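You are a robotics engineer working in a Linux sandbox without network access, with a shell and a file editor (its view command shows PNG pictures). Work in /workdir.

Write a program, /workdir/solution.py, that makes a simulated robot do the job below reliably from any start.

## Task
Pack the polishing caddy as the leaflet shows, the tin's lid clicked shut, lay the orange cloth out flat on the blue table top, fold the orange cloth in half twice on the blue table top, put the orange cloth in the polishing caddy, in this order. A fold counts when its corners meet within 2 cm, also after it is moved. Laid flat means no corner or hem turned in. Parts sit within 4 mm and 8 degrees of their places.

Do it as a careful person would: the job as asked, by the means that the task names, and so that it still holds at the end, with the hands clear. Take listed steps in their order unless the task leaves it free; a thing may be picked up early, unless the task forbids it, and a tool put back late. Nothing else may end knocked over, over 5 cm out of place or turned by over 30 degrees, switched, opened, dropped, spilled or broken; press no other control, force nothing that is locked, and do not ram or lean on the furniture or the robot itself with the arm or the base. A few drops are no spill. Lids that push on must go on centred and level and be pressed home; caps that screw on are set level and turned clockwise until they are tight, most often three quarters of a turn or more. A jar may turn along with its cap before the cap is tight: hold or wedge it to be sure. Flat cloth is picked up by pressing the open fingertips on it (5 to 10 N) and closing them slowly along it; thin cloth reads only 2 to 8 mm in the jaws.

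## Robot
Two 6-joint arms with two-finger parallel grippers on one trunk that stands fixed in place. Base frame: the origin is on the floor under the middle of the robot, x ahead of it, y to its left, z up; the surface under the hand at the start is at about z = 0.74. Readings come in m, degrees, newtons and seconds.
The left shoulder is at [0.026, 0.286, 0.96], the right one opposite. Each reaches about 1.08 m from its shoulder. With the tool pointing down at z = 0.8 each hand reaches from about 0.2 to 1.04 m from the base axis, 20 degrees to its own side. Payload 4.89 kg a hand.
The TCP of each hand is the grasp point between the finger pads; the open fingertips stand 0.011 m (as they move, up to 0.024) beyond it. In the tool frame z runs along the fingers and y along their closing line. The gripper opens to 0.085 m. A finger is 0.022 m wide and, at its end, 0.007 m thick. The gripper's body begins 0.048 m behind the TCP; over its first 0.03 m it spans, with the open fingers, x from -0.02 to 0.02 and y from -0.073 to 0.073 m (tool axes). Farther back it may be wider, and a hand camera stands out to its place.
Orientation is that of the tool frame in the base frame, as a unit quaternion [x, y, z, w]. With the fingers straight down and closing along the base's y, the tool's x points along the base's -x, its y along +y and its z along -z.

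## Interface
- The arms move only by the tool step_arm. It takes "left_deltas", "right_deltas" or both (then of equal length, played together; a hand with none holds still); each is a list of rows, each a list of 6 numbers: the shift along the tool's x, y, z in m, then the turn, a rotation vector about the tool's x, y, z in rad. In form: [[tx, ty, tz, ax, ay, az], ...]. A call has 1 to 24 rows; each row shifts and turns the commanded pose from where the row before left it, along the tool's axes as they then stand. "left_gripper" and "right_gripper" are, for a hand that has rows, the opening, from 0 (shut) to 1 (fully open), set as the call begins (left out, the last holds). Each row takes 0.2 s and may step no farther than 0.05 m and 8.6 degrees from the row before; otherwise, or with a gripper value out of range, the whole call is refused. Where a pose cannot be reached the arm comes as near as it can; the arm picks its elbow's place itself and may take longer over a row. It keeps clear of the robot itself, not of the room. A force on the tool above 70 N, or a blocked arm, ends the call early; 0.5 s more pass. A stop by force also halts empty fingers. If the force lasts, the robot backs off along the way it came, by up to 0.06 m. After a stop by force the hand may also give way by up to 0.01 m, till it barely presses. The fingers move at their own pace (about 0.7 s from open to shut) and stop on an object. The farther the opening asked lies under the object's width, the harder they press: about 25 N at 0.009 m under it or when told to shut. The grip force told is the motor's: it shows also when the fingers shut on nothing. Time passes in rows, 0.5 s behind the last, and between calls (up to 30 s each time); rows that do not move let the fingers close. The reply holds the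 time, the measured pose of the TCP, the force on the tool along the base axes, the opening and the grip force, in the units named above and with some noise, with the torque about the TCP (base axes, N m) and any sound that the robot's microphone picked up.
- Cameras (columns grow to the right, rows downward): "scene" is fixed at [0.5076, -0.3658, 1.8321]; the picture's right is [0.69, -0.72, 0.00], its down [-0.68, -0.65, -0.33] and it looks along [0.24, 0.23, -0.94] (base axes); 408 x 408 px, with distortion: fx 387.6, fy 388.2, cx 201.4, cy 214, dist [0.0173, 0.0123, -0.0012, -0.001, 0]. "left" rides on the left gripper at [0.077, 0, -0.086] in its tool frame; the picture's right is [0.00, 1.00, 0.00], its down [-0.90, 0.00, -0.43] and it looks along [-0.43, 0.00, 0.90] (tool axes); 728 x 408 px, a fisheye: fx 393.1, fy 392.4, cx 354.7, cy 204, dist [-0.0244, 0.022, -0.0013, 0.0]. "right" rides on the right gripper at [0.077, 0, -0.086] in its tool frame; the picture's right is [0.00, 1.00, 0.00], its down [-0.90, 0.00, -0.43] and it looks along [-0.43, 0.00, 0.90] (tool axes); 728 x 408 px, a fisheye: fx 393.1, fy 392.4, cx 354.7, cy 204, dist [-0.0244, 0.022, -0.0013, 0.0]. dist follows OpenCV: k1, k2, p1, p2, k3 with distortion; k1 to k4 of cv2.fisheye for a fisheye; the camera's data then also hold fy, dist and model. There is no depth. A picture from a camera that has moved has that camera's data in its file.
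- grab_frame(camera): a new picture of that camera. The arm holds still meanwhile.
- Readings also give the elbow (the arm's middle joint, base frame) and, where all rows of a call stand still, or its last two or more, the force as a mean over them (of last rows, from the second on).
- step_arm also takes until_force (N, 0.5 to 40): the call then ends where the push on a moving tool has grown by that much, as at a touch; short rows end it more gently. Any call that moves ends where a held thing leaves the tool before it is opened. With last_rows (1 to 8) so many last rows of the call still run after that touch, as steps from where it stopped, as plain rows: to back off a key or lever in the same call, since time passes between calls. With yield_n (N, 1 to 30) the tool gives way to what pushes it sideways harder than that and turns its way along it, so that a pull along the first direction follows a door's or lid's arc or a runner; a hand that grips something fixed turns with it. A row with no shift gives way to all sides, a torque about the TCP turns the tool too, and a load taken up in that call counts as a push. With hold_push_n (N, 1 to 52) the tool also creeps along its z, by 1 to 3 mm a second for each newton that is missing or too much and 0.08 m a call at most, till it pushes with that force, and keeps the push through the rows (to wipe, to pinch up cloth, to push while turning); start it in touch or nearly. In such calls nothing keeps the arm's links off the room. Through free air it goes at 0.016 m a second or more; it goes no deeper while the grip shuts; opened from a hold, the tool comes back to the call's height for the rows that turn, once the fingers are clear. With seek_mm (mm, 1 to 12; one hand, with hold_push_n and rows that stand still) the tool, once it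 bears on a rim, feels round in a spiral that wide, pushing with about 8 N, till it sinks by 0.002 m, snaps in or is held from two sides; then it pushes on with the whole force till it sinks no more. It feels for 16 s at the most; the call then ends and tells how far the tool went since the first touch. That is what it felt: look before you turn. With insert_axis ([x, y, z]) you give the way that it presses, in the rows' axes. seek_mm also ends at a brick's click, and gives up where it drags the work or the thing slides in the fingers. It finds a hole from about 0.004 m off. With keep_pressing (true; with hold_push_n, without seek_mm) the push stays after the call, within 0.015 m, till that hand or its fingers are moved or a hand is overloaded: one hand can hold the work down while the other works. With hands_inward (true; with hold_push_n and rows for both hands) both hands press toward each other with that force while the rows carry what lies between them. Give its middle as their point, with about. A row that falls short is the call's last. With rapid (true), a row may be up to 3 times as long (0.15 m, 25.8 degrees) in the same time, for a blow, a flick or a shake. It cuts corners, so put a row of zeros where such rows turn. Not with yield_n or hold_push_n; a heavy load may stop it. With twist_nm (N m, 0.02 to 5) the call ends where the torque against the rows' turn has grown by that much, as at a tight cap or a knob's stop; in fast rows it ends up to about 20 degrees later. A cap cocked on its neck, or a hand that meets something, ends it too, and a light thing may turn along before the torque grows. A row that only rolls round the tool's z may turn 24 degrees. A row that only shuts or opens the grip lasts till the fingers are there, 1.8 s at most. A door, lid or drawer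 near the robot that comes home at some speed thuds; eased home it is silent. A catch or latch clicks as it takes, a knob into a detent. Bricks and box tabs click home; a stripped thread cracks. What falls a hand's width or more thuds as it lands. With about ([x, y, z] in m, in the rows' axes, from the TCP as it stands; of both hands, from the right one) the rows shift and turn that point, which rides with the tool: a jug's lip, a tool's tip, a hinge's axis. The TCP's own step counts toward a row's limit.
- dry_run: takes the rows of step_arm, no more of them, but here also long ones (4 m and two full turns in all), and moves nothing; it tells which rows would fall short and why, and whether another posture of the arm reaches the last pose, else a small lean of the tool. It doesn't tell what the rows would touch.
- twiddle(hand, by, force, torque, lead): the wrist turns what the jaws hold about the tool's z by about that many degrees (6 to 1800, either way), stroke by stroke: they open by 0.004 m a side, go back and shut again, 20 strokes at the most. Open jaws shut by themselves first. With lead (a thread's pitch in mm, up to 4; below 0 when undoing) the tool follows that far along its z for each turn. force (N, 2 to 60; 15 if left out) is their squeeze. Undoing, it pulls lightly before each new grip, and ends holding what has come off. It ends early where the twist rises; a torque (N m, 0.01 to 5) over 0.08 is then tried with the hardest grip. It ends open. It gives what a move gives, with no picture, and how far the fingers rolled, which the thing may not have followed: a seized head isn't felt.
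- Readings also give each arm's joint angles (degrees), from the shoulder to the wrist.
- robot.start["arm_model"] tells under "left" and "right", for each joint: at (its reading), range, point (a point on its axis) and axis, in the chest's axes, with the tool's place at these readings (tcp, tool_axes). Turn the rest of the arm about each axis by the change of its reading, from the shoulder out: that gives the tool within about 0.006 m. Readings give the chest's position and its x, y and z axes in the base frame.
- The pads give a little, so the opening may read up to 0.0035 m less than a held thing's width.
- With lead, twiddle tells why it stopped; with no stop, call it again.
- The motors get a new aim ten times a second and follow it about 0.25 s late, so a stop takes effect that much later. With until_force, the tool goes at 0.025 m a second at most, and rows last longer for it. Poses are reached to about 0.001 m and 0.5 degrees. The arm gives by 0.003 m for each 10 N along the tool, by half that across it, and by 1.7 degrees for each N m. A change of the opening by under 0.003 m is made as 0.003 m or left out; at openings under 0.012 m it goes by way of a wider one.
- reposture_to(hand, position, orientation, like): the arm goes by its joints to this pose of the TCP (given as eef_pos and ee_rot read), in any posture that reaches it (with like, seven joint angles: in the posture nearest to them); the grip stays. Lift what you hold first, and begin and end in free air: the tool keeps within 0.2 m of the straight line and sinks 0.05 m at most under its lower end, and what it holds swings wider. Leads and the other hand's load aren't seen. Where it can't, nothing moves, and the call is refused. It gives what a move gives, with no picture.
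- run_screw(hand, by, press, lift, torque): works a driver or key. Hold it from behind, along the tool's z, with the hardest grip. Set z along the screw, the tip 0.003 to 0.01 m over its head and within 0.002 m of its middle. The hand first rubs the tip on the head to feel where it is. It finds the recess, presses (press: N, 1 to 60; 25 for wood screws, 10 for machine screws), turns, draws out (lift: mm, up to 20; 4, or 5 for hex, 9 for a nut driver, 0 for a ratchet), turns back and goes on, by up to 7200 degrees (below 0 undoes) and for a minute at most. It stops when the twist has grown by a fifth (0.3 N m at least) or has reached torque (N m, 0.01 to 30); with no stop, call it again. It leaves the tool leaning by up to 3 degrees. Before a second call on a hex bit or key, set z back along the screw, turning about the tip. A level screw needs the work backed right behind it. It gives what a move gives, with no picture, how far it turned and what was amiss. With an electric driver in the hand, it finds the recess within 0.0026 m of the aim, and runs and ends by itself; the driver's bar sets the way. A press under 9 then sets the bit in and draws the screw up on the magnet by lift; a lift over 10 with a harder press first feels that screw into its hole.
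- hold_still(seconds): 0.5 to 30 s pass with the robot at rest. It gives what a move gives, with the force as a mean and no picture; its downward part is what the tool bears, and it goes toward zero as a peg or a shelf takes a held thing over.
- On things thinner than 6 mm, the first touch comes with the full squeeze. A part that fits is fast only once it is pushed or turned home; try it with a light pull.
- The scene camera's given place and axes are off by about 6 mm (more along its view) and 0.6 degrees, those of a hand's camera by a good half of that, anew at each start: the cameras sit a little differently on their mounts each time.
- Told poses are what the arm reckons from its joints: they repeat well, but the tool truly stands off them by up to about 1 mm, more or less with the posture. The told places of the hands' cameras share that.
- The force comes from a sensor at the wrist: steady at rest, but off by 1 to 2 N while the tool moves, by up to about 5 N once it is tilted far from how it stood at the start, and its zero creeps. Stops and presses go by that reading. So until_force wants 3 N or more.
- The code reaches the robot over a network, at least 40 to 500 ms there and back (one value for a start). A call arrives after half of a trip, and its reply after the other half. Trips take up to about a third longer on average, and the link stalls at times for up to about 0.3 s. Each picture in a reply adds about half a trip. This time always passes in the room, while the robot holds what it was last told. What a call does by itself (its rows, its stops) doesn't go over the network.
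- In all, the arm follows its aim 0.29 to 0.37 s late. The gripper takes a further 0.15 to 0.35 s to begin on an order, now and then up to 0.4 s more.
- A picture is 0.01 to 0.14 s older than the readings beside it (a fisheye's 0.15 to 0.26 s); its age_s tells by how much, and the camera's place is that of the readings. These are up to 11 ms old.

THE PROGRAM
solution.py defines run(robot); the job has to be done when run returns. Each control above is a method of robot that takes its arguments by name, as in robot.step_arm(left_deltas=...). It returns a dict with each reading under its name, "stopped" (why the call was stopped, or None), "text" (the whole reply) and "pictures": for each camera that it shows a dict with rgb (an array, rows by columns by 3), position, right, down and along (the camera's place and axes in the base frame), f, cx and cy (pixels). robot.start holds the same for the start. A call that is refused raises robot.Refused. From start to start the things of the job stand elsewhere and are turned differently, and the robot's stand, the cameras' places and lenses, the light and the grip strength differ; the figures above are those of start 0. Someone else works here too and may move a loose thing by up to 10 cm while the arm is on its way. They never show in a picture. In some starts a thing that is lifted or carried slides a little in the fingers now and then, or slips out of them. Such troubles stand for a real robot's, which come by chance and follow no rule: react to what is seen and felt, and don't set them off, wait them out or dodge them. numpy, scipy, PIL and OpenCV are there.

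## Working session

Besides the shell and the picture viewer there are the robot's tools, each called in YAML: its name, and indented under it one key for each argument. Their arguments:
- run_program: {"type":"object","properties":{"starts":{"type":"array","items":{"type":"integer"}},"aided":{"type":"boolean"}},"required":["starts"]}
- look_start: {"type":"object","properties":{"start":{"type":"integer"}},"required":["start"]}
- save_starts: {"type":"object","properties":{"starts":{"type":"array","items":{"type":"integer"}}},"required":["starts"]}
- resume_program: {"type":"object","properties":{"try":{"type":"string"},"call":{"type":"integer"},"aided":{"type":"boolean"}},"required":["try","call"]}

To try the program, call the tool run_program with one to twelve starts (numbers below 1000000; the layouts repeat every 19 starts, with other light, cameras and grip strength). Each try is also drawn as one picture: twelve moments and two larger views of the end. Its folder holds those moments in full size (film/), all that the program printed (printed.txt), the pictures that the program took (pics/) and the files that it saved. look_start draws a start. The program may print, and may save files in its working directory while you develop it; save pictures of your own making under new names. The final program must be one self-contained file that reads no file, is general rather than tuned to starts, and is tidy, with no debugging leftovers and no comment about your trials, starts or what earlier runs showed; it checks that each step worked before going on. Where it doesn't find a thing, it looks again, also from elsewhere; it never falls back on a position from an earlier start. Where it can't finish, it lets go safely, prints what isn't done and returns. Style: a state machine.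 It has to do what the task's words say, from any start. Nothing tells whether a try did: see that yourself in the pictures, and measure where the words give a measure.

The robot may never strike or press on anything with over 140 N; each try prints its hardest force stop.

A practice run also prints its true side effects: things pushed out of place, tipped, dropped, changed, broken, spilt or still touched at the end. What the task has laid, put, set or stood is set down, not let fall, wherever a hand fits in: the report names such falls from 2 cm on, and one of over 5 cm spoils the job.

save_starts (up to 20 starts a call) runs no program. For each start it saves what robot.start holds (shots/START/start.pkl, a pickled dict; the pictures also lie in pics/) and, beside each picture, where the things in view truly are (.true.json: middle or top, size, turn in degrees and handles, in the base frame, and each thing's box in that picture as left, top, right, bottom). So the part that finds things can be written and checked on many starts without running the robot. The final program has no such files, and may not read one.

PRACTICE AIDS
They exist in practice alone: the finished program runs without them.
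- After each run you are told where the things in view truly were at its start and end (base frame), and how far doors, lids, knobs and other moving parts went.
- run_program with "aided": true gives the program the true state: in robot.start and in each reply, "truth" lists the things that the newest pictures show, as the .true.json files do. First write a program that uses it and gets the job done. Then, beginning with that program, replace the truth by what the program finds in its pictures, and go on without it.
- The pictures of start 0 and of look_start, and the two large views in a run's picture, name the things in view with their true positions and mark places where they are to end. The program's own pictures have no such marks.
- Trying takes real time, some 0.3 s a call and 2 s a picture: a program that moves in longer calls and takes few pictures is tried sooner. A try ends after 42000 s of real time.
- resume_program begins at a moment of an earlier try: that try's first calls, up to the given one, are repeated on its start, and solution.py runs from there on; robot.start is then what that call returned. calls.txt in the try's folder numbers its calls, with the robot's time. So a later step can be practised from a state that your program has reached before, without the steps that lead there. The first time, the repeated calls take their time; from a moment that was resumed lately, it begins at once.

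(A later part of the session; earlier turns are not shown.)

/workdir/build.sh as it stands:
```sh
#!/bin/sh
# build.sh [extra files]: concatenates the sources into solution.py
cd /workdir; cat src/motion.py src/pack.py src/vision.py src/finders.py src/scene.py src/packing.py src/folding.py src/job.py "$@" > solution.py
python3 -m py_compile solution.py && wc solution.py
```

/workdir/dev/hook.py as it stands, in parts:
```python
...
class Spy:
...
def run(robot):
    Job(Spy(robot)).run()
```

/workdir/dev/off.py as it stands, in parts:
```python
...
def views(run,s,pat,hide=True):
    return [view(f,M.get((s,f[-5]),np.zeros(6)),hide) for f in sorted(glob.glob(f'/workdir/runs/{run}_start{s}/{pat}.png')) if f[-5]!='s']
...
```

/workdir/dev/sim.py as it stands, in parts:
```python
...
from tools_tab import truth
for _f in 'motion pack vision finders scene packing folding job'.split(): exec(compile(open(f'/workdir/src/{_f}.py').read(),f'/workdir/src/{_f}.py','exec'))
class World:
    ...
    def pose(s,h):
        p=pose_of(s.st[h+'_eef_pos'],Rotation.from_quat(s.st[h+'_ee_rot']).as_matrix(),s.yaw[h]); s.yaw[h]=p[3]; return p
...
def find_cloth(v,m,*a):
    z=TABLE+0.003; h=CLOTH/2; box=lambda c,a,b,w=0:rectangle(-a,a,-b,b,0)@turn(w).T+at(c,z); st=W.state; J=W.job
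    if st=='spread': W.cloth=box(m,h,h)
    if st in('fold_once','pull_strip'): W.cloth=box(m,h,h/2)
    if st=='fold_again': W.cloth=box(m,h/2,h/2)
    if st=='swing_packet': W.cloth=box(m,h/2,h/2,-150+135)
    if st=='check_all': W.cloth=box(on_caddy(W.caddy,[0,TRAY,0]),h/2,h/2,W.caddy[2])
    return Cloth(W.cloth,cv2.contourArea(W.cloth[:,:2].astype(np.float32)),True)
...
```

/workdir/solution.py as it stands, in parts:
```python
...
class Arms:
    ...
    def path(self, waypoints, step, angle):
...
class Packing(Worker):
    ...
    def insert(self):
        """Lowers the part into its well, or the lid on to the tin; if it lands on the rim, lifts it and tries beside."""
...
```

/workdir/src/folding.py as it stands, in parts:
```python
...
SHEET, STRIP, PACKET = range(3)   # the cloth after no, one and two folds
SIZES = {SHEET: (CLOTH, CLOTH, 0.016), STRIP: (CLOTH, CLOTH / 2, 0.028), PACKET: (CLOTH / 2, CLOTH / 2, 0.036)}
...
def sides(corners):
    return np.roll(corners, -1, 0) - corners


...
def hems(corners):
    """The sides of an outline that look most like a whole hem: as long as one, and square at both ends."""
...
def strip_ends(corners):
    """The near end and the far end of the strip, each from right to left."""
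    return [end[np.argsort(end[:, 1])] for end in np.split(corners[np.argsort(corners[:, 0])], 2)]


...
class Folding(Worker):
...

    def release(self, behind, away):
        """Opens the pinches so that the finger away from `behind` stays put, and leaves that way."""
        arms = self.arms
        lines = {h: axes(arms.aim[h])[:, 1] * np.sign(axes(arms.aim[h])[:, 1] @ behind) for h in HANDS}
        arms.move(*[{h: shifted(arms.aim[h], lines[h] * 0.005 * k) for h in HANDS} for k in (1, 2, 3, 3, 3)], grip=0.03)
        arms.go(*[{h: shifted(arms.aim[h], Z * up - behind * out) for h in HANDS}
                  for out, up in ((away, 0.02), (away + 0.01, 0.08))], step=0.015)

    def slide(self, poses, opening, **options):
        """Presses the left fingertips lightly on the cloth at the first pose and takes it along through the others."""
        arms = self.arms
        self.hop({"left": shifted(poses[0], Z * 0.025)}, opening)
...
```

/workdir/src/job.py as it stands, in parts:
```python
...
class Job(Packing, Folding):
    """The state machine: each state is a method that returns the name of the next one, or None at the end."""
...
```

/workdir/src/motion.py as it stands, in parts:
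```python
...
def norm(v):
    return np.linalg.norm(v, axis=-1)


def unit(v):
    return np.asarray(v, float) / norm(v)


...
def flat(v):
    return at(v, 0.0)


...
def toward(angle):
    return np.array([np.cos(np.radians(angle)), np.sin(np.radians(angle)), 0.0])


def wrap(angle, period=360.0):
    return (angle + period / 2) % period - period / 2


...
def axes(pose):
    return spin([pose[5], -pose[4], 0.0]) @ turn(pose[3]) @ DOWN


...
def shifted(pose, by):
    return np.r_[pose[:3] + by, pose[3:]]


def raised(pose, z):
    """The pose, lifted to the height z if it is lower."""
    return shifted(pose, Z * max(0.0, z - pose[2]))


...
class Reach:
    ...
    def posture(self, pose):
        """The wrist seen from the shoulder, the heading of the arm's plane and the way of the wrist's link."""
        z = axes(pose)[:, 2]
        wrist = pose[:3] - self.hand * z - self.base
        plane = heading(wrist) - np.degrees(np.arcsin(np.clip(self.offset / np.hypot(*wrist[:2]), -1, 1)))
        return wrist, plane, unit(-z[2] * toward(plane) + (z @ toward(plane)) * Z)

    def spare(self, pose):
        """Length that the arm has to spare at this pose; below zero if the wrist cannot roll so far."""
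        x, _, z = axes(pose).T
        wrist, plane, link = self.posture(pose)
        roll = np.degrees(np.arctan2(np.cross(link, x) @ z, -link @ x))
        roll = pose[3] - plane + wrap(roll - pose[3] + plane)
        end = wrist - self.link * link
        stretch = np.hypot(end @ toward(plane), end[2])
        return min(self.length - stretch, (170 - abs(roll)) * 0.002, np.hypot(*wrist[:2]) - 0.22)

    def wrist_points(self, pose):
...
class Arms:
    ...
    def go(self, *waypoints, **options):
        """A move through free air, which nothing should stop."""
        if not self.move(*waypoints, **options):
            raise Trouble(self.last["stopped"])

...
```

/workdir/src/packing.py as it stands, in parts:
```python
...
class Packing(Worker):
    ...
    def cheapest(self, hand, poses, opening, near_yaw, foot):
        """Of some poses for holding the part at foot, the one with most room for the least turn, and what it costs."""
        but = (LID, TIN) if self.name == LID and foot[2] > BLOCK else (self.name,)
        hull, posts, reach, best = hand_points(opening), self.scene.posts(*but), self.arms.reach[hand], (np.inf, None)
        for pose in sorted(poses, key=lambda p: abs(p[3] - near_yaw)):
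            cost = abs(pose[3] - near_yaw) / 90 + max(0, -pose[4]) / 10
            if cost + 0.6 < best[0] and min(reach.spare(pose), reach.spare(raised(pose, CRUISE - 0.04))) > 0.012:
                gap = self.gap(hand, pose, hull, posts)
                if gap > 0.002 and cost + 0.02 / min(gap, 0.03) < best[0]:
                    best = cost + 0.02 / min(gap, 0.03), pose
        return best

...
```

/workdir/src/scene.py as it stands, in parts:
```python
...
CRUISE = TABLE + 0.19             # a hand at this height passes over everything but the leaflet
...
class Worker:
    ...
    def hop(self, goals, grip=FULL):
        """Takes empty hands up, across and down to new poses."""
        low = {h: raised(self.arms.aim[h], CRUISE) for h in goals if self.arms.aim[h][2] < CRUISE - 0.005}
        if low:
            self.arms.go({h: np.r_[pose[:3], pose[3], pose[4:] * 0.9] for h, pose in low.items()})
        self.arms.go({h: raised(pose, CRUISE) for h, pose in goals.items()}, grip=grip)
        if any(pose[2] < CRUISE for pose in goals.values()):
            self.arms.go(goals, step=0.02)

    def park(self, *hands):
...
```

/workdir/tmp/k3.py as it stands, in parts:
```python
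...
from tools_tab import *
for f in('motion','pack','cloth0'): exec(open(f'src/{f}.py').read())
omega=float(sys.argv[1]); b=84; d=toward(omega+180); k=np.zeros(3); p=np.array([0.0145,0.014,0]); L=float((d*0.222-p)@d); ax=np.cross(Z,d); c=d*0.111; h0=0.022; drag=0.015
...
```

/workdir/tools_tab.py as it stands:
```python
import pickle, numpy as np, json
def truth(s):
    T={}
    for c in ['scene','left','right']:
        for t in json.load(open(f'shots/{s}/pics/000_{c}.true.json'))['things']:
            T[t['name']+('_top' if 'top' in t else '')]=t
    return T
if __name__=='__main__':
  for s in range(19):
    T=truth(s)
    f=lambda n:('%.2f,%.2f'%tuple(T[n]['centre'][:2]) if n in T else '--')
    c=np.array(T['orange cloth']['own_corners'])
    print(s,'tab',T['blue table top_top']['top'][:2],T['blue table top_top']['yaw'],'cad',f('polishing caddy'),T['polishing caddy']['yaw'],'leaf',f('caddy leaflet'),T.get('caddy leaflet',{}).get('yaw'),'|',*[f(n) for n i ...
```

```bash
cd /workdir; cat > tmp/sub.py <<'EOF'
def sub(f,a,b,n=1):
    f='/workdir/'+(f if '/' in f else f'src/{f}.py'); s=open(f).read(); assert s.count(a)>=1,(f,a); open(f,'w').write(s.replace(a,b) if n==0 else s.replace(a,b,n))
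EOF
python3 - <<'EOF'
exec(open('/workdir/tmp/sub.py').read())
sub('motion','''    def spare(self, pose):
        """Length that the arm has to spare at this pose; below zero if the wrist cannot roll so far."""
        x, _, z = axes(pose).T
        wrist, plane, link = self.posture(pose)
        roll = np.degrees(np.arctan2(np.cross(link, x) @ z, -link @ x))
        roll = pose[3] - plane + wrap(roll - pose[3] + plane)
        end = wrist - self.link * link
        stretch = np.hypot(end @ toward(plane), end[2])
        return min(self.length - stretch, (170 - abs(roll)) * 0.002, np.hypot(*wrist[:2]) - 0.22)
''','''    def spare_length(self, wrist, plane, link):
        end = wrist - self.link * link
        return self.length - np.hypot(end @ toward(plane), end[2])

    def spare(self, pose):
        """Length that the arm has to spare at this pose; below zero as well if the wrist cannot roll so far."""
        x, _, z = axes(pose).T
        wrist, plane, link = self.posture(pose)
        roll = np.degrees(np.arctan2(np.cross(link, x) @ z, -link @ x))
        roll = pose[3] - plane + wrap(roll - pose[3] + plane)
        return min(self.spare_length(wrist, plane, link), (170 - abs(roll)) * 0.002, np.hypot(*wrist[:2]) - 0.22)

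    def nearest(self, pose):
        """The pose, drawn toward the shoulder if it is too far out."""
        lack = max(0.0, 0.015 - self.spare_length(*self.posture(pose)))
        return shifted(pose, unit(flat(self.base - pose[:3])) * lack * 1.2)
''')
sub('scene','''        low = {h: raised(self.arms.aim[h], CRUISE) for h in goals if self.arms.aim[h][2] < CRUISE - 0.005}
        if low:
            self.arms.go({h: np.r_[pose[:3], pose[3], pose[4:] * 0.9] for h, pose in low.items()})
        self.arms.go({h: raised(pose, CRUISE) for h, pose in goals.items()}, grip=grip)
        if any(pose[2] < CRUISE for pose in goals.values()):
            self.arms.go(goals, step=0.02)
''','''        arms = self.arms
        above = lambda poses: {h: arms.reach[h].nearest(raised(pose, CRUISE)) for h, pose in poses.items()}
        low = {h: arms.aim[h] for h in goals if arms.aim[h][2] < CRUISE - 0.005}
        if low:
            arms.go(above(low))
        arms.go(above(goals), grip=grip)
        if any(pose[2] < CRUISE for pose in goals.values()):
            arms.go(goals, step=0.025)
''')
sub('packing','reach.spare(raised(pose, CRUISE - 0.04))','reach.spare(shifted(pose, Z * 0.11))')
sub('folding','''    def release(self, behind, away):
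        """Opens the pinches so that the finger away from `behind` stays put, and leaves that way."""''','''    def release(self, inward, away):
        """Opens the pinches toward the cloth, so that the outer fingers stay where they are, and backs away."""''')
sub('folding','[:, 1] @ behind)','[:, 1] @ inward)')
sub('folding','Z * up - behind * out','Z * up - inward * out')
EOF
(python3 dev/sim.py 0 1 3 4 5 6 7 8 9 > tmp/s1.txt &  python3 dev/sim.py 2 10 11 12 13 14 15 16 17 18 > tmp/s2.txt; wait); cat tmp/s1.txt tmp/s2.txt | sed 's/np.float64//; s/ inspec .*//'
cat > tmp/t4.py <<'EOF'
exec(open('/workdir/dev/off.py').read())
exec(open('/workdir/src/scene.py').read()); exec(open('/workdir/src/packing.py').read()); exec(open('/workdir/src/folding.py').read())
for s in (0,2,3,4,5,7,12,14,17):
  out=[]
  for tag,sh in(('heap',None),('flat',SHEET),('fold1',STRIP),('slid',STRIP),('fold2',PACKET),('twisted',PACKET),('end',PACKET)):
    V=views('021',s,f'p*_{tag}_*')
    if not V: continue
    T=V[-1].all['orange cloth']; O=np.array(T['corners']); c=find_cloth(V[-1:],O.mean(0)); C=np.array(T['own_corners'])
    if sh is None: h=hems(c.corners); out.append(f'hems {len(h)} {np.round((h[0][0]-C[3])[:2]*1000)} {np.round((h[0][1]-C[0])[:2]*1000)}'); continue
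    l,w,sl=SIZES[sh]; e=np.r_[np.sort(norm(sides(c.corners)))-[w,w,l,l],norm(c.corners[:2]-c.corners[2:])-np.hypot(l,w)]
    out.append(f'{tag} {abs(e).max()*1000:.0f}/{(c.area-l*w)/(l+w)*1000:.0f}{"" if c.whole else "P"}')
    if tag=='slid':
        n,f=strip_ends(c.corners); out.append(f'N{np.round((n[0]-C[:2].mean(0))[:2]*1000)} F{np.round((f[0]-C[2:].mean(0))[:2]*1000)}')
  print(s,*out)
EOF
python3 tmp/t4.py
```

```text
0 edge 0.51 t 411 pics 42 ((0.016), 'fetch', 'right') [] fetchR10 fetchR30 fetchR0 fetchL0 set_do fetchR0 fetchR0 fetch
1 edge 0.46 t 426 pics 45 ((0.017), 'fetch', 'right') [] fetchR0 fetchR10 fetchR0 fetchL0 set_do fetchR0 fetchL0 set_do fetchR0 fetch
3 edge 0.36 t 402 pics 42 ((0.013), 'fetch', 'right') [] fetchR0 fetchL0 set_do fetchR0 fetchR0 fetchR0 fetchR10 insert(1.2s) fetch
4 edge 0.31 t 441 pics 45 ((0.02), 'fetch', 'right') [] fetchR0 fetchL0 set_do fetchR0 fetchL0 set_do fetchR0 fetchR10 fetchR20 fetch
5 edge 0.36 t 412 pics 42 ((0.015), 'fetch', 'right') [] fetchL0 set_do fetchR0 fetchR0 fetchR0 fetchR20 insert(1.4s) fetchR10 fetch
6 edge 0.31 t 413 pics 42 ((0.014), 'fetch', 'right') [] fetchL0 set_do fetchR0 fetchR20 fetchR0 fetchR20 insert(1.2s) fetchR0 fetch
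7 edge 0.51 t 436 pics 45 ((0.001), 'lay_packet', 'right') [] fetchR30 fetchL20 set_do fetchR0 fetchR0 fetchR0 fetchL0 set_do fetchR0 fetch
8 edge 0.51 t 377 pics 39 ((0.017), 'fetch', 'right') [] fetchR0 fetchR30 fetchR20 fetchR0 fetchR0 fetch
9 edge 0.36 t 417 pics 42 ((0.013), 'fetch', 'right') [] fetchR0 fetchR20 fetchL0 set_do fetchR0 fetchR10 fetchR20 insert(1.1s) fetch
2 edge 0.31 t 403 pics 42 ((0.016), 'fetch', 'right') [] fetchR0 fetchR0 fetchR20 insert(1.1s) fetchR10 fetchL0 set_do fetchR0 fetch
10 edge 0.46 t 412 pics 42 ((0.012), 'fetch', 'right') [] fetchR0 fetchR0 fetchR20 fetchL0 set_do fetchR0 fetchR20 fetch
11 edge 0.51 t 486 pics 51 ((0.015), 'check_all', 'right') [] fetchL0 set_do fetchR0 fetchL0 set_do fetchR0 fetchL0 set_do fetchR0 fetchL0 set_do fetchR10 fetchR0 fetch
12 edge 0.41 t 406 pics 42 ((0.01), 'insert', 'right') [] fetchL0 set_do fetchR0 fetchR0 fetchR20 fetchR-10 insert(1.6s) fetchR20 insert(1.7s) fetch
13 edge 0.46 t 404 pics 42 ((0.013), 'fetch', 'right') [] fetchR0 fetchR20 fetchR0 fetchR10 insert(1.0s) fetchL0 set_do fetchR0 fetch
14 edge 0.46 t 426 pics 45 ((0.015), 'fetch', 'right') [] fetchL10 set_do fetchR0 fetchR0 fetchR20 fetchL0 set_do fetchR0 fetchR0 fetch
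15 edge 0.41 t 425 pics 45 ((0.016), 'fetch', 'right') [] fetchL0 set_do fetchR0 fetchL0 set_do fetchR0 fetchR0 fetchR0 insert(1.0s) fetchR-20 fetch
16 edge 0.46 t 432 pics 45 ((0.013), 'fetch', 'right') [] fetchR20 fetchR0 fetchL0 set_do fetchR0 fetchL10 set_do fetchR0 fetchR20 fetch
17 edge 0.41 t 412 pics 42 ((0.021), 'fetch', 'right') [] fetchR0 fetchL0 set_do fetchR0 fetchR0 fetchR0 fetchR10 fetch
18 edge 0.41 t 427 pics 45 ((0.015), 'fetch', 'right') [] fetchL0 set_do fetchR0 fetchR10 fetchR10 fetchL10 set_do fetchR0 fetchR20 fetch
0 hems 2 [-5. -3.] [25. -3.] flat 25/-3P fold1 27/-7P slid 9/1P N[2. 9.] F[-2. -5.] fold2 11/3P twisted 18/5 end 21/-1
2 hems 2 [-4. -2.] [24.  0.] flat 10/-3P fold1 27/-6P slid 9/2P N[3. 6.] F[-4. -5.] fold2 15/3P twisted 19/2P
3 hems 2 [-2. -2.] [18.  0.] flat 16/-2P fold1 21/-3P slid 14/3P N[1. 4.] F[ 1. -7.] fold2 17/4P twisted 17/5 end 20/-0
4 hems 2 [-246.  -41.] [  51. -302.] flat 17/-3P fold1 24/-4P slid 9/1P N[4. 8.] F[ 1. -6.] fold2 14/4P twisted 16/5 end 18/-1
5 hems 2 [-224.  -29.] [  40. -310.] flat 5/-2P fold1 31/-7P slid 14/0P N[ 4. 12.] F[  0. -12.] fold2 27/5P twisted 4/6P end 10/3
7 hems 2 [-4. -2.] [18. -1.] flat 18/-3P fold1 25/-6P slid 9/1P N[ 3. 10.] F[-1. -4.] fold2 16/4P twisted 10/8 end 25/-8
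12 hems 2 [-290.  -45.] [  50. -305.] flat 14/-2P fold1 25/-6P slid 10/0P N[ 3. 10.] F[-2. -3.] fold2 10/4P twisted 6/4P end 38/-3
14 hems 2 [-249.  -20.] [  27. -308.] flat 12/-4P fold1 28/-7P slid 8/1P N[ 3. 10.] F[-4. -2.] fold2 15/1P twisted 18/3 end 33/-4P
17 hems 1 [-2. -2.] [ 2. -2.] flat 18/-3P fold1 22/-4P slid 11/3P N[3. 0.] F[ 0. -3.] fold2 16/4P twisted 17/5 end 22/-1
```

```bash
cd /workdir; ./build.sh dev/hook.py
cat > tmp/t5.py <<'EOF'
import os,sys; sys.path.insert(0,'/workdir/dev'); sys.argv=['x']
src=open('/workdir/dev/sim.py').read().split("if __name__")[0]; exec(src)
os.chdir('/workdir/tmp'); exec(open('/workdir/dev/hook.py').read())
W=World(3); W.trace=[]; W.start['truth']=list(W.T.values()); spy=Spy(W); J=W.job=Job(spy)
World.state=property(lambda s:spy.state)
J.run()
EOF
python3 tmp/t5.py; grep -c . tmp/log.txt; grep -A5 "report\|TROUBLE" tmp/log.txt | head -30; rm -f tmp/p[0-9][0-9]_*
```

```text
 1713 10533 86260 solution.py
The job is done.
472
```

run_program:
  starts: [19,20,21,22,23,24,25,26,27,28,29,30]
  aided: true

```text
start 19: the program ran to its end; ended at 418 s after 370 calls; force stops 0; side effects: none; picture: runs/022_start19/film.png
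truly, at the start (base frame, m): polishing caddy middle [0.774, -0.425, 0.755], turned 73.0 degrees; wax tin middle [0.716, 0.205, 0.757], turned 72.0 degrees; polish bottle middle [0.591, 0.156, 0.788], turned 44.0 degrees; tire shine bottle middle [0.856, 0.298, 0.783], turned 56.0 degrees; glass cleaner bottle middle [0.691, 0.088, 0.778], turned -173.0 degrees; wax tin lid middle [0.939, 0.092, 0.746], turned -137.0 degrees; orange cloth middle [0.732, -0.069, 0.743], its own corners [[0.587, 0.032, 0.741], [0.636, -0.272, 0.747], [0.706, 0.022, 0.742], [0.891, 0.075, 0.741]], 64% lying open; blue table top top [0.91, -0.12, 0.74], turned -90.0 degrees; polishing caddy top [0.807, -0.435, 0.744], turned 73.0 degrees
truly, at the end (base frame, m): polishing caddy middle [0.774, -0.425, 0.755], turned 73.0 degrees; wax tin middle [0.655, -0.46, 0.761], turned 69.0 degrees; polish bottle middle [0.591, 0.156, 0.788], turned 44.0 degrees; tire shine bottle middle [0.856, 0.298, 0.783], turned 56.0 degrees; glass cleaner bottle middle [0.691, 0.088, 0.778], turned -173.0 degrees; wax tin lid middle [0.655, -0.461, 0.776], turned -153.0 degrees; orange cloth middle [0.732, -0.069, 0.743], its own corners [[0.587, 0.032, 0.741], [0.636, -0.272, 0.747], [0.706, 0.022, 0.742], [0.891, 0.075, 0.741]], 64% lying open; blue table top top [0.91, -0.12, 0.74], turned -90.0 degrees; polishing caddy top [0.807, -0.435, 0.744], turned 73.0 degrees
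check_seat failed: the wax tin lid is not in its place
fetch failed: no way to take the wax tin lid
fetch failed: no way to take the wax tin lid
fetch failed: no way to take the wax tin lid
fetch failed: no way to take the wax tin lid
survey failed: not in sight: wax tin lid
survey failed: not in sight: wax tin lid
survey failed: not in sight: wax tin lid
survey failed: not in sight: wax tin lid
survey failed: not in sight: wax tin lid
survey failed: not in sight: wax tin lid
Not done: the wax tin lid is not in its place; the polish bottle is not in its place; the tire shine bottle is not in its place; the glass cleaner bottle is not in its place; the cloth is not laid flat; the cloth is not folded twice; the cloth does not lie folded in the caddy.

start 20: the program ran to its end; ended at 480 s after 287 calls; force stops 0; side effects: none; picture: runs/022_start20/film.png
truly, at the start (base frame, m): polishing caddy middle [0.699, -0.376, 0.755], turned 5.0 degrees; wax tin middle [0.526, 0.289, 0.757], turned -88.0 degrees; polish bottle middle [0.538, 0.153, 0.788], turned -120.0 degrees; tire shine bottle middle [0.725, 0.394, 0.783], turned -28.0 degrees; glass cleaner bottle middle [0.89, 0.328, 0.778], turned 91.0 degrees; wax tin lid middle [0.708, 0.239, 0.746], turned -127.0 degrees; orange cloth middle [0.615, -0.025, 0.743], its own corners [[0.468, 0.075, 0.741], [0.521, -0.228, 0.747], [0.588, 0.065, 0.742], [0.772, 0.122, 0.741]], 64% lying open; blue table top top [0.86, -0.07, 0.74], turned -90.0 degrees; polishing caddy top [0.702, -0.41, 0.744], turned 5.0 degrees; caddy leaflet middle [1.004, -0.389, 0.873], turned -108.0 degrees
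truly, at the end (base frame, m): polishing caddy middle [0.699, -0.376, 0.755], turned 5.0 degrees; wax tin middle [0.62, -0.279, 0.761], turned -24.0 degrees; polish bottle middle [0.68, -0.273, 0.792], turned -120.0 degrees; tire shine bottle middle [0.731, -0.268, 0.787], turned -44.0 degrees; glass cleaner bottle middle [0.776, -0.264, 0.782], turned 59.0 degrees; wax tin lid middle [0.62, -0.279, 0.775], turned 143.0 degrees; orange cloth middle [0.714, -0.429, 0.758], its own corners [[0.632, -0.334, 0.749], [0.62, -0.335, 0.745], [0.631, -0.339, 0.745], [0.754, -0.392, 0.745]], 28% lying open; blue table top top [0.86, -0.07, 0.74], turned -90.0 degrees; polishing caddy top [0.702, -0.41, 0.744], turned 5.0 degrees
Not done: the cloth does not lie folded in the caddy.

start 21: the program ran to its end; ended at 470 s after 269 calls; force stops 0; side effects: none; picture: runs/022_start21/film.png
truly, at the start (base frame, m): polishing caddy middle [0.623, -0.321, 0.755], turned 49.0 degrees; wax tin middle [0.487, 0.24, 0.757], turned -153.0 degrees; polish bottle middle [0.779, 0.235, 0.788], turned -23.0 degrees; tire shine bottle middle [0.774, 0.176, 0.783], turned 100.0 degrees; glass cleaner bottle middle [0.606, 0.449, 0.778], turned 156.0 degrees; wax tin lid middle [0.381, 0.307, 0.746], turned 125.0 degrees; orange cloth middle [0.532, 0.081, 0.743], its own corners [[0.387, 0.182, 0.741], [0.436, -0.122, 0.747], [0.506, 0.172, 0.742], [0.691, 0.225, 0.741]], 64% lying open; blue table top top [0.71, 0.03, 0.74], turned -90.0 degrees; polishing caddy top [0.649, -0.343, 0.744], turned 49.0 degrees
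truly, at the end (base frame, m): polishing caddy middle [0.623, -0.321, 0.755], turned 49.0 degrees; wax tin middle [0.498, -0.305, 0.761], turned 163.0 degrees; polish bottle middle [0.539, -0.259, 0.792], turned -53.0 degrees; tire shine bottle middle [0.57, -0.222, 0.787], turned 130.0 degrees; glass cleaner bottle middle [0.601, -0.186, 0.782], turned 177.0 degrees; wax tin lid middle [0.498, -0.305, 0.775], turned 80.0 degrees; orange cloth middle [0.706, -0.303, 0.763], its own corners [[0.544, -0.316, 0.746], [0.543, -0.309, 0.745], [0.695, -0.258, 0.764], [0.73, -0.253, 0.764]], 30% lying open; blue table top top [0.71, 0.03, 0.74], turned -90.0 degrees; polishing caddy top [0.649, -0.343, 0.744], turned 49.0 degrees
Not done: the cloth does not lie folded in the caddy.

start 22: the program ran to its end; ended at 489 s after 316 calls; force stops 0; side effects: none; picture: runs/022_start22/film.png
truly, at the start (base frame, m): polishing caddy middle [0.593, -0.405, 0.755], turned -18.0 degrees; wax tin middle [0.592, 0.236, 0.757], turned -125.0 degrees; polish bottle middle [0.66, 0.149, 0.788], turned 153.0 degrees; tire shine bottle middle [0.724, 0.155, 0.783], turned -27.0 degrees; glass cleaner bottle middle [0.583, 0.358, 0.778], turned -3.0 degrees; wax tin lid middle [0.749, 0.342, 0.746], turned 26.0 degrees; orange cloth middle [0.582, -0.019, 0.743], its own corners [[0.437, 0.082, 0.741], [0.486, -0.222, 0.747], [0.556, 0.072, 0.742], [0.741, 0.125, 0.741]], 64% lying open; blue table top top [0.76, -0.07, 0.74], turned -90.0 degrees; polishing caddy top [0.582, -0.438, 0.744], turned -18.0 degrees; caddy leaflet middle [0.902, -0.336, 0.873], turned -86.0 degrees
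truly, at the end (base frame, m): polishing caddy middle [0.593, -0.405, 0.755], turned -18.0 degrees; wax tin middle [0.56, -0.283, 0.761], turned -73.0 degrees; polish bottle middle [0.616, -0.303, 0.792], turned 140.0 degrees; tire shine bottle middle [0.665, -0.319, 0.787], turned -22.0 degrees; glass cleaner bottle middle [0.708, -0.332, 0.782], turned -63.0 degrees; wax tin lid middle [0.56, -0.283, 0.775], turned 58.0 degrees; orange cloth middle [0.576, -0.445, 0.753], its own corners [[0.483, -0.488, 0.749], [0.483, -0.493, 0.748], [0.482, -0.496, 0.746], [0.49, -0.497, 0.745]], 26% lying open; blue table top top [0.76, -0.07, 0.74], turned -90.0 degrees; polishing caddy top [0.582, -0.438, 0.744], turned -18.0 degrees; caddy leaflet middle [0.902, -0.336, 0.873], turned -86.0 degrees
insert failed: stopped in row 6 (right hand): the held thing left the tool; the commanded pose is now the measured one
The job is done.

start 23: the program ran to its end; ended at 2283 s after 1661 calls; force stops 0; side effects: none; picture: runs/022_start23/film.png
truly, at the start (base frame, m): polishing caddy middle [0.63, -0.284, 0.755], turned 142.0 degrees; wax tin middle [0.527, 0.324, 0.757], turned -117.0 degrees; polish bottle middle [0.567, 0.542, 0.788], turned -83.0 degrees; tire shine bottle middle [0.745, 0.13, 0.783], turned -78.0 degrees; glass cleaner bottle middle [0.505, 0.425, 0.778], turned -67.0 degrees; wax tin lid middle [0.741, 0.357, 0.746], turned -139.0 degrees; orange cloth middle [0.488, 0.151, 0.743], its own corners [[0.342, 0.252, 0.741], [0.392, -0.051, 0.747], [0.462, 0.242, 0.742], [0.647, 0.297, 0.741]], 64% lying open; blue table top top [0.71, 0.08, 0.74], turned -90.0 degrees; polishing caddy top [0.651, -0.257, 0.744], turned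 142.0 degrees; caddy leaflet middle [0.962, -0.083, 0.873], turned -83.0 degrees
truly, at the end (base frame, m): polishing caddy middle [0.63, -0.284, 0.755], turned 142.0 degrees; wax tin middle [0.623, -0.409, 0.761], turned -103.0 degrees; polish bottle middle [0.567, 0.542, 0.788], turned -83.0 degrees; tire shine bottle middle [0.745, 0.13, 0.783], turned -78.0 degrees; glass cleaner bottle middle [0.505, 0.425, 0.778], turned -67.0 degrees; wax tin lid middle [0.459, -0.45, 0.746], turned -171.0 degrees; orange cloth middle [0.488, 0.151, 0.743], its own corners [[0.342, 0.252, 0.741], [0.392, -0.051, 0.747], [0.462, 0.242, 0.742], [0.647, 0.297, 0.741]], 64% lying open; blue table top top [0.71, 0.08, 0.74], turned -90.0 degrees; polishing caddy top [0.651, -0.257, 0.744], turned 142.0 degrees
set_down failed: stopped in row 9 (left hand): the held thing left the tool; the commanded pose is now the measured one
fetch failed: no way to take the wax tin lid
fetch failed: no way to take the wax tin lid
fetch failed: the wax tin lid is gone
insert failed: stopped in row 6 (right hand): the held thing left the tool; the commanded pose is now the measured one
set_down failed: stopped in row 14 (right hand): the held thing left the tool; the commanded pose is now the measured one
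insert failed: stopped in row 7 (right hand): the held thing left the tool; the commanded pose is now the measured one
Not done: the wax tin lid is not in its place; the polish bottle is not in its place; the tire shine bottle is not in its place; the glass cleaner bottle is not in its place; the cloth is not laid flat; the cloth is not folded twice; the cloth does not lie folded in the caddy.

start 24: the program ran to its end; ended at 579 s after 303 calls; force stops 0; side effects: none; picture: runs/022_start24/film.png
truly, at the start (base frame, m): polishing caddy middle [0.564, -0.453, 0.755], turned 170.0 degrees; wax tin middle [0.753, 0.336, 0.757], turned 64.0 degrees; polish bottle middle [0.592, 0.206, 0.788], turned -119.0 degrees; tire shine bottle middle [0.58, 0.375, 0.783], turned 3.0 degrees; glass cleaner bottle middle [0.614, 0.323, 0.778], turned -44.0 degrees; wax tin lid middle [0.416, 0.161, 0.746], turned -5.0 degrees; orange cloth middle [0.522, -0.012, 0.743], its own corners [[0.38, 0.095, 0.741], [0.417, -0.21, 0.747], [0.5, 0.08, 0.742], [0.686, 0.126, 0.741]], 64% lying open; blue table top top [0.76, -0.07, 0.74], turned -90.0 degrees; polishing caddy top [0.57, -0.419, 0.744], turned 170.0 degrees; caddy leaflet middle [0.857, -0.388, 0.873], turned -82.0 degrees
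truly, at the end (base frame, m): polishing caddy middle [0.564, -0.453, 0.755], turned 170.0 degrees; wax tin middle [0.616, -0.568, 0.761], turned 94.0 degrees; polish bottle middle [0.557, -0.557, 0.792], turned -119.0 degrees; tire shine bottle middle [0.507, -0.549, 0.787], turned -71.0 degrees; glass cleaner bottle middle [0.461, -0.542, 0.782], turned -59.0 degrees; wax tin lid middle [0.616, -0.568, 0.775], turned 9.0 degrees; orange cloth middle [0.612, -0.452, 0.759], its own corners [[0.517, -0.332, 0.747], [0.516, -0.326, 0.745], [0.59, -0.43, 0.745], [0.622, -0.422, 0.746]], 30% lying open; blue table top top [0.76, -0.07, 0.74], turned -90.0 degrees; polishing caddy top [0.57, -0.419, 0.744], turned 170.0 degrees; caddy leaflet middle [0.857, -0.388, 0.873], turned -82.0 degrees
Not done: the cloth does not lie folded in the caddy.

start 25: the program ran to its end; ended at 642 s after 352 calls; force stops 0; side effects: none; picture: runs/022_start25/film.png
truly, at the start (base frame, m): polishing caddy middle [0.648, -0.296, 0.755], turned 157.0 degrees; wax tin middle [0.66, 0.492, 0.757], turned -57.0 degrees; polish bottle middle [0.444, 0.236, 0.788], turned -131.0 degrees; tire shine bottle middle [0.419, 0.472, 0.783], turned -104.0 degrees; glass cleaner bottle middle [0.453, 0.312, 0.778], turned -75.0 degrees; wax tin lid middle [0.592, 0.376, 0.746], turned -62.0 degrees; orange cloth middle [0.532, 0.081, 0.743], its own corners [[0.387, 0.182, 0.741], [0.436, -0.122, 0.747], [0.506, 0.172, 0.742], [0.691, 0.225, 0.741]], 64% lying open; blue table top top [0.71, 0.03, 0.74], turned -90.0 degrees; polishing caddy top [0.661, -0.265, 0.744], turned 157.0 degrees; caddy leaflet middle [0.951, -0.158, 0.873], turned -83.0 degrees
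truly, at the end (base frame, m): polishing caddy middle [0.649, -0.297, 0.755], turned 157.0 degrees; wax tin middle [0.674, -0.421, 0.761], turned -54.0 degrees; polish bottle middle [0.619, -0.398, 0.792], turned -175.0 degrees; tire shine bottle middle [0.57, -0.378, 0.787], turned -131.0 degrees; glass cleaner bottle middle [0.529, -0.36, 0.782], turned -120.0 degrees; wax tin lid middle [0.674, -0.421, 0.775], turned -46.0 degrees; orange cloth middle [0.65, -0.258, 0.752], its own corners [[0.618, -0.166, 0.749], [0.615, -0.163, 0.747], [0.624, -0.161, 0.746], [0.625, -0.166, 0.745]], 25% lying open; blue table top top [0.71, 0.03, 0.74], turned -90.0 degrees; polishing caddy top [0.662, -0.265, 0.744], turned 157.0 degrees
fetch failed: the wax tin is not in the hand
set_down failed: stopped in row 6 (left hand): the held thing left the tool; the commanded pose is now the measured one
The job is done.

start 26: the program ran to its end; ended at 477 s after 292 calls; force stops 0; side effects: none; picture: runs/022_start26/film.png
truly, at the start (base frame, m): polishing caddy middle [0.816, -0.272, 0.755], turned 93.0 degrees; wax tin middle [0.689, 0.354, 0.757], turned 40.0 degrees; polish bottle middle [0.654, 0.226, 0.788], turned -63.0 degrees; tire shine bottle middle [0.58, 0.271, 0.783], turned -178.0 degrees; glass cleaner bottle middle [0.825, 0.342, 0.778], turned 75.0 degrees; wax tin lid middle [1.017, 0.191, 0.746], turned 154.0 degrees; orange cloth middle [0.732, 0.031, 0.743], its own corners [[0.586, 0.132, 0.741], [0.636, -0.171, 0.747], [0.706, 0.122, 0.742], [0.891, 0.176, 0.741]], 64% lying open; blue table top top [0.91, -0.02, 0.74], turned -90.0 degrees; polishing caddy top [0.85, -0.27, 0.744], turned 93.0 degrees
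truly, at the end (base frame, m): polishing caddy middle [0.816, -0.272, 0.755], turned 93.0 degrees; wax tin middle [0.716, -0.348, 0.761], turned 26.0 degrees; polish bottle middle [0.712, -0.288, 0.792], turned -123.0 degrees; tire shine bottle middle [0.71, -0.236, 0.787], turned -132.0 degrees; glass cleaner bottle middle [0.708, -0.193, 0.782], turned -46.0 degrees; wax tin lid middle [0.716, -0.348, 0.775], turned 140.0 degrees; orange cloth middle [0.847, -0.267, 0.75], its own corners [[0.919, -0.192, 0.751], [0.919, -0.187, 0.747], [0.926, -0.203, 0.747], [0.923, -0.195, 0.745]], 26% lying open; blue table top top [0.91, -0.02, 0.74], turned -90.0 degrees; polishing caddy top [0.85, -0.27, 0.744], turned 93.0 degrees
The job is done.

start 27: the program ran to its end; ended at 461 s after 285 calls; force stops 0; side effects: none; picture: runs/022_start27/film.png
truly, at the start (base frame, m): polishing caddy middle [0.796, -0.263, 0.755], turned 1.0 degrees; wax tin middle [0.663, 0.201, 0.757], turned 36.0 degrees; polish bottle middle [0.769, 0.218, 0.788], turned -45.0 degrees; tire shine bottle middle [0.548, 0.161, 0.783], turned -10.0 degrees; glass cleaner bottle middle [0.553, 0.284, 0.778], turned -72.0 degrees; wax tin lid middle [0.601, 0.42, 0.746], turned -1.0 degrees; orange cloth middle [0.732, 0.031, 0.743], its own corners [[0.587, 0.132, 0.741], [0.636, -0.172, 0.747], [0.706, 0.122, 0.742], [0.891, 0.175, 0.741]], 64% lying open; blue table top top [0.91, -0.02, 0.74], turned -90.0 degrees; polishing caddy top [0.797, -0.297, 0.744], turned 1.0 degrees
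truly, at the end (base frame, m): polishing caddy middle [0.796, -0.263, 0.755], turned 1.0 degrees; wax tin middle [0.725, -0.159, 0.761], turned 96.0 degrees; polish bottle middle [0.785, -0.157, 0.792], turned -59.0 degrees; tire shine bottle middle [0.835, -0.156, 0.787], turned -25.0 degrees; glass cleaner bottle middle [0.881, -0.156, 0.782], turned -87.0 degrees; wax tin lid middle [0.725, -0.159, 0.775], turned 44.0 degrees; orange cloth middle [0.803, -0.311, 0.754], its own corners [[0.733, -0.211, 0.748], [0.722, -0.208, 0.745], [0.741, -0.214, 0.745], [0.844, -0.262, 0.745]], 30% lying open; blue table top top [0.91, -0.02, 0.74], turned -90.0 degrees; polishing caddy top [0.797, -0.297, 0.744], turned 1.0 degrees
insert failed: the wax tin lid is not in the hand
Not done: the cloth does not lie folded in the caddy.

start 28: the program ran to its end; ended at 515 s after 414 calls; force stops 0; side effects: none; picture: runs/022_start28/film.png
truly, at the start (base frame, m): polishing caddy middle [0.6, -0.446, 0.755], turned -173.0 degrees; wax tin middle [0.56, 0.21, 0.757], turned 1.0 degrees; polish bottle middle [0.868, 0.261, 0.788], turned 35.0 degrees; tire shine bottle middle [0.704, 0.2, 0.783], turned -23.0 degrees; glass cleaner bottle middle [0.751, 0.263, 0.778], turned -99.0 degrees; wax tin lid middle [0.574, 0.411, 0.746], turned -154.0 degrees; orange cloth middle [0.609, 0.028, 0.743], its own corners [[0.465, 0.131, 0.741], [0.511, -0.173, 0.747], [0.585, 0.119, 0.742], [0.77, 0.171, 0.741]], 64% lying open; blue table top top [0.76, -0.07, 0.74], turned -90.0 degrees; polishing caddy top [0.596, -0.412, 0.744], turned -173.0 degrees; caddy leaflet middle [0.938, -0.329, 0.873], turned -98.0 degrees
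truly, at the end (base frame, m): polishing caddy middle [0.6, -0.446, 0.755], turned -173.0 degrees; wax tin middle [0.683, -0.539, 0.761], turned -74.0 degrees; polish bottle middle [0.868, 0.261, 0.788], turned 35.0 degrees; tire shine bottle middle [0.704, 0.2, 0.783], turned -23.0 degrees; glass cleaner bottle middle [0.751, 0.263, 0.778], turned -99.0 degrees; wax tin lid middle [0.684, -0.536, 0.78], turned -96.0 degrees; orange cloth middle [0.609, 0.028, 0.743], its own corners [[0.465, 0.131, 0.741], [0.511, -0.173, 0.747], [0.585, 0.119, 0.742], [0.77, 0.171, 0.741]], 64% lying open; blue table top top [0.76, -0.07, 0.74], turned -90.0 degrees; polishing caddy top [0.596, -0.412, 0.744], turned -173.0 degrees
check_seat failed: the wax tin lid is not in its place
fetch failed: the wax tin lid is gone
fetch failed: no way to take the wax tin lid
fetch failed: the wax tin lid is gone
fetch failed: the wax tin lid is gone
fetch failed: the wax tin lid is gone
fetch failed: no way to take the wax tin lid
fetch failed: the wax tin lid is gone
fetch failed: the wax tin lid is gone
fetch failed: the wax tin lid is gone
fetch failed: no way to take the wax tin lid
Not done: the wax tin lid is not in its place; the polish bottle is not in its place; the tire shine bottle is not in its place; the glass cleaner bottle is not in its place; the cloth is not laid flat; the cloth is not folded twice; the cloth does not lie folded in the caddy.

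start 29: the program ran to its end; ended at 448 s after 265 calls; force stops 0; side effects: none; picture: runs/022_start29/film.png
truly, at the start (base frame, m): polishing caddy middle [0.772, -0.531, 0.755], turned 123.0 degrees; wax tin middle [0.734, 0.109, 0.757], turned -112.0 degrees; polish bottle middle [0.917, 0.057, 0.788], turned 28.0 degrees; tire shine bottle middle [0.803, 0.313, 0.783], turned -164.0 degrees; glass cleaner bottle middle [0.849, 0.127, 0.778], turned -73.0 degrees; wax tin lid middle [0.584, 0.25, 0.746], turned -138.0 degrees; orange cloth middle [0.682, -0.069, 0.743], its own corners [[0.537, 0.032, 0.741], [0.586, -0.271, 0.747], [0.656, 0.022, 0.742], [0.841, 0.076, 0.741]], 64% lying open; blue table top top [0.86, -0.12, 0.74], turned -90.0 degrees; polishing caddy top [0.801, -0.512, 0.744], turned 123.0 degrees
truly, at the end (base frame, m): polishing caddy middle [0.772, -0.531, 0.755], turned 123.0 degrees; wax tin middle [0.724, -0.647, 0.761], turned -112.0 degrees; polish bottle middle [0.689, -0.596, 0.792], turned -32.0 degrees; tire shine bottle middle [0.661, -0.553, 0.787], turned 106.0 degrees; glass cleaner bottle middle [0.636, -0.515, 0.782], turned -118.0 degrees; wax tin lid middle [0.724, -0.647, 0.775], turned -138.0 degrees; orange cloth middle [0.792, -0.505, 0.751], its own corners [[0.815, -0.408, 0.749], [0.817, -0.405, 0.747], [0.823, -0.406, 0.747], [0.823, -0.406, 0.745]], 27% lying open; blue table top top [0.86, -0.12, 0.74], turned -90.0 degrees; polishing caddy top [0.801, -0.512, 0.744], turned 123.0 degrees
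The job is done.

start 30: the program ran to its end; ended at 773 s after 468 calls; force stops 0; side effects: none; picture: runs/022_start30/film.png
truly, at the start (base frame, m): polishing caddy middle [0.805, -0.268, 0.755], turned 99.0 degrees; wax tin middle [0.939, 0.28, 0.757], turned -146.0 degrees; polish bottle middle [0.794, 0.336, 0.788], turned 120.0 degrees; tire shine bottle middle [0.783, 0.418, 0.783], turned 79.0 degrees; glass cleaner bottle middle [0.586, 0.298, 0.778], turned 29.0 degrees; wax tin lid middle [0.951, 0.423, 0.746], turned -61.0 degrees; orange cloth middle [0.732, 0.131, 0.743], its own corners [[0.587, 0.232, 0.741], [0.636, -0.072, 0.747], [0.706, 0.222, 0.742], [0.891, 0.275, 0.741]], 64% lying open; blue table top top [0.91, 0.08, 0.74], turned -90.0 degrees; polishing caddy top [0.838, -0.262, 0.744], turned 99.0 degrees
truly, at the end (base frame, m): polishing caddy middle [0.805, -0.273, 0.755], turned 101.0 degrees; wax tin middle [0.715, -0.36, 0.761], turned -159.0 degrees; polish bottle middle [0.703, -0.303, 0.792], turned 152.0 degrees; tire shine bottle middle [0.694, -0.253, 0.787], turned -1.0 degrees; glass cleaner bottle middle [0.685, -0.208, 0.782], turned -64.0 degrees; wax tin lid middle [0.715, -0.36, 0.775], turned -94.0 degrees; orange cloth middle [0.832, -0.258, 0.751], its own corners [[0.889, -0.175, 0.75], [0.891, -0.174, 0.748], [0.894, -0.173, 0.746], [0.893, -0.174, 0.745]], 27% lying open; blue table top top [0.91, 0.08, 0.74], turned -90.0 degrees; polishing caddy top [0.838, -0.266, 0.744], turned 101.0 degrees
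fetch failed: the wax tin lid is not in the hand
The job is done.
```

```bash
cd /workdir
ls runs | tail -13; for s in 20 21 24 27 22 25 26 29 30; do echo "# $s"; grep -E "^==|CLOTH|   seen|   err" runs/022_start$s/log.txt | awk '/== inspect_cloth/{f=1} f' | grep -v "^==" | cut -c1-170 | awk '/CLOTH/{print "   ",$0}' | sed 's/    CLOTH own//' | uniq | tail -7; done
```

```text
021_start9
022_start19
022_start20
022_start21
022_start22
022_start23
022_start24
022_start25
022_start26
022_start27
022_start28
022_start29
022_start30
# 20
    [[486, -5, 741], [488, -6, 747], [808, -15, 743], [805, -6, 742]] open 0.52 top 0.757 gap 322
    [[441, 147, 735], [441, 146, 746], [757, 142, 743], [754, 151, 741]] open 0.51 top 0.756 gap 316
    [[764, 143, 747], [772, 146, 741], [757, 142, 742], [754, 151, 741]] open 0.27 top 0.774 gap 18
    [[428, 190, 741], [429, 182, 732], [430, 197, 737], [439, 196, 737]] open 0.27 top 0.774 gap 17
    [[563, 250, 1021], [563, 243, 1026], [563, 256, 1014], [501, 273, 744]] open 0.12 top 1.026 gap 290
    [[803, -469, 1082], [796, -471, 1087], [808, -465, 1076], [786, -407, 805]] open 0.12 top 1.087 gap 289
    [[632, -334, 749], [620, -335, 745], [631, -339, 745], [754, -392, 745]] open 0.28 top 0.797 gap 145
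# 21
    [[403, -13, 745], [403, -11, 747], [721, -9, 743], [719, -1, 742]] open 0.51 top 0.757 gap 318
    [[293, 242, 745], [293, 244, 746], [607, 240, 743], [606, 248, 742]] open 0.51 top 0.756 gap 314
    [[607, 249, 764], [609, 248, 756], [607, 239, 743], [606, 248, 741]] open 0.25 top 0.774 gap 23
    [[290, 274, 749], [289, 268, 740], [283, 278, 742], [291, 278, 740]] open 0.26 top 0.773 gap 11
    [[409, 361, 1023], [408, 362, 1021], [310, 337, 743], [318, 341, 742]] open 0.16 top 1.023 gap 297
    [[782, -303, 1088], [781, -302, 1086], [729, -331, 778], [736, -301, 785]] open 0.13 top 1.088 gap 315
    [[544, -316, 746], [543, -309, 745], [695, -258, 764], [730, -253, 764]] open 0.3 top 0.806 gap 197
# 24
    [[400, -9, 742], [401, -10, 747], [719, -12, 745], [717, -4, 743]] open 0.52 top 0.757 gap 319
    [[341, 193, 732], [340, 193, 736], [653, 191, 745], [652, 198, 743]] open 0.51 top 0.756 gap 313
    [[668, 191, 751], [672, 190, 741], [658, 191, 743], [656, 198, 741]] open 0.27 top 0.765 gap 17
    [[332, 223, 747], [330, 221, 736], [335, 234, 741], [342, 234, 740]] open 0.27 top 0.761 gap 18
    [[464, 292, 1025], [464, 290, 1026], [368, 290, 744], [374, 290, 742]] open 0.16 top 1.026 gap 297
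    [[646, -509, 1086], [644, -507, 1087], [607, -480, 783], [634, -484, 778]] open 0.11 top 1.087 gap 310
    [[517, -332, 747], [516, -326, 745], [590, -430, 745], [622, -422, 746]] open 0.3 top 0.794 gap 143
# 27
    [[535, -6, 741], [537, -8, 742], [854, -11, 744], [852, -4, 742]] open 0.51 top 0.756 gap 319
    [[490, 126, 729], [489, 124, 735], [802, 119, 744], [799, 127, 742]] open 0.5 top 0.756 gap 313
    [[812, 124, 744], [822, 122, 741], [802, 119, 742], [799, 127, 741]] open 0.27 top 0.763 gap 23
    [[481, 162, 739], [477, 154, 732], [480, 173, 738], [488, 173, 738]] open 0.27 top 0.763 gap 22
    [[610, 226, 1022], [609, 219, 1027], [607, 237, 1010], [578, 255, 741]] open 0.13 top 1.027 gap 289
    [[878, -373, 1082], [870, -372, 1089], [887, -365, 1071], [873, -316, 801]] open 0.12 top 1.089 gap 293
    [[733, -211, 748], [722, -208, 745], [741, -214, 745], [844, -262, 745]] open 0.3 top 0.791 gap 133
# 22
    [[400, -8, 741], [399, -8, 743], [720, -13, 743], [717, -5, 741]] open 0.51 top 0.757 gap 321
    [[341, 201, 731], [339, 201, 735], [653, 195, 743], [651, 202, 741]] open 0.53 top 0.756 gap 314
    [[654, 198, 751], [655, 196, 744], [653, 194, 743], [651, 202, 741]] open 0.28 top 0.765 gap 11
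    [[332, 232, 740], [330, 231, 738], [328, 233, 737], [336, 234, 737]] open 0.27 top 0.764 gap 8
    [[463, 303, 1027], [461, 302, 1027], [459, 304, 1024], [465, 306, 1019]] open 0.12 top 1.027 gap 9
    [[697, -351, 1093], [696, -352, 1093], [694, -349, 1090], [700, -348, 1086]] open 0.12 top 1.093 gap 8
    [[483, -488, 749], [483, -493, 748], [482, -496, 746], [490, -497, 745]] open 0.26 top 0.777 gap 12
# 25
    [[402, -8, 742], [400, -7, 747], [720, -14, 743], [718, -6, 742]] open 0.51 top 0.757 gap 320
    [[291, 250, 731], [288, 250, 735], [603, 243, 743], [602, 251, 742]] open 0.52 top 0.756 gap 315
    [[607, 251, 745], [609, 249, 743], [603, 243, 743], [602, 251, 741]] open 0.27 top 0.765 gap 9
    [[284, 284, 741], [281, 282, 737], [277, 289, 736], [284, 289, 736]] open 0.27 top 0.765 gap 9
    [[414, 357, 1030], [412, 355, 1031], [406, 361, 1026], [412, 362, 1022]] open 0.13 top 1.031 gap 11
    [[702, -369, 1092], [700, -367, 1093], [707, -361, 1088], [708, -366, 1084]] open 0.12 top 1.093 gap 12
    [[618, -166, 749], [615, -163, 747], [624, -161, 746], [625, -166, 745]] open 0.25 top 0.769 gap 10
# 26
    [[537, -7, 741], [537, -8, 743], [856, -13, 744], [854, -4, 742]] open 0.51 top 0.757 gap 319
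    [[490, 128, 730], [488, 128, 735], [802, 123, 744], [800, 131, 742]] open 0.52 top 0.756 gap 314
    [[814, 129, 745], [816, 128, 741], [802, 122, 742], [800, 131, 741]] open 0.26 top 0.778 gap 16
    [[480, 166, 740], [480, 164, 733], [477, 178, 737], [485, 178, 737]] open 0.26 top 0.778 gap 15
    [[612, 236, 1030], [612, 233, 1029], [607, 246, 1019], [614, 247, 1015]] open 0.12 top 1.03 gap 19
    [[741, -344, 1091], [740, -342, 1091], [750, -353, 1080], [748, -355, 1077]] open 0.12 top 1.091 gap 20
    [[919, -192, 751], [919, -187, 747], [926, -203, 747], [923, -195, 745]] open 0.26 top 0.765 gap 17
# 29
    [[494, -10, 744], [493, -9, 747], [811, -10, 744], [810, -3, 742]] open 0.52 top 0.757 gap 318
    [[442, 125, 731], [438, 126, 734], [752, 121, 745], [751, 128, 743]] open 0.51 top 0.756 gap 314
    [[753, 127, 745], [754, 124, 743], [752, 121, 743], [751, 128, 741]] open 0.27 top 0.765 gap 7
    [[435, 157, 742], [432, 156, 739], [429, 159, 738], [436, 159, 738]] open 0.27 top 0.765 gap 7
    [[563, 231, 1027], [561, 231, 1027], [558, 233, 1024], [563, 234, 1021]] open 0.13 top 1.027 gap 6
    [[755, -621, 1090], [756, -619, 1090], [760, -618, 1088], [760, -620, 1085]] open 0.12 top 1.09 gap 7
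    [[815, -408, 749], [817, -405, 747], [823, -406, 747], [823, -406, 745]] open 0.27 top 0.766 gap 9
# 30
    [[538, -6, 742], [539, -6, 743], [857, -14, 743], [855, -8, 741]] open 0.52 top 0.757 gap 319
    [[491, 126, 731], [490, 126, 737], [804, 123, 743], [801, 129, 741]] open 0.52 top 0.757 gap 314
    [[800, 125, 746], [800, 124, 744], [803, 122, 742], [801, 128, 741]] open 0.26 top 0.763 gap 6
    [[482, 161, 741], [481, 161, 739], [479, 158, 737], [485, 159, 737]] open 0.27 top 0.763 gap 6
    [[613, 231, 1025], [613, 231, 1024], [611, 229, 1025], [616, 230, 1021]] open 0.13 top 1.025 gap 6
    [[741, -351, 1088], [745, -350, 1087], [745, -348, 1088], [744, -350, 1085]] open 0.12 top 1.088 gap 5
    [[889, -175, 750], [891, -174, 748], [894, -173, 746], [893, -174, 745]] open 0.27 top 0.767 gap 6
```

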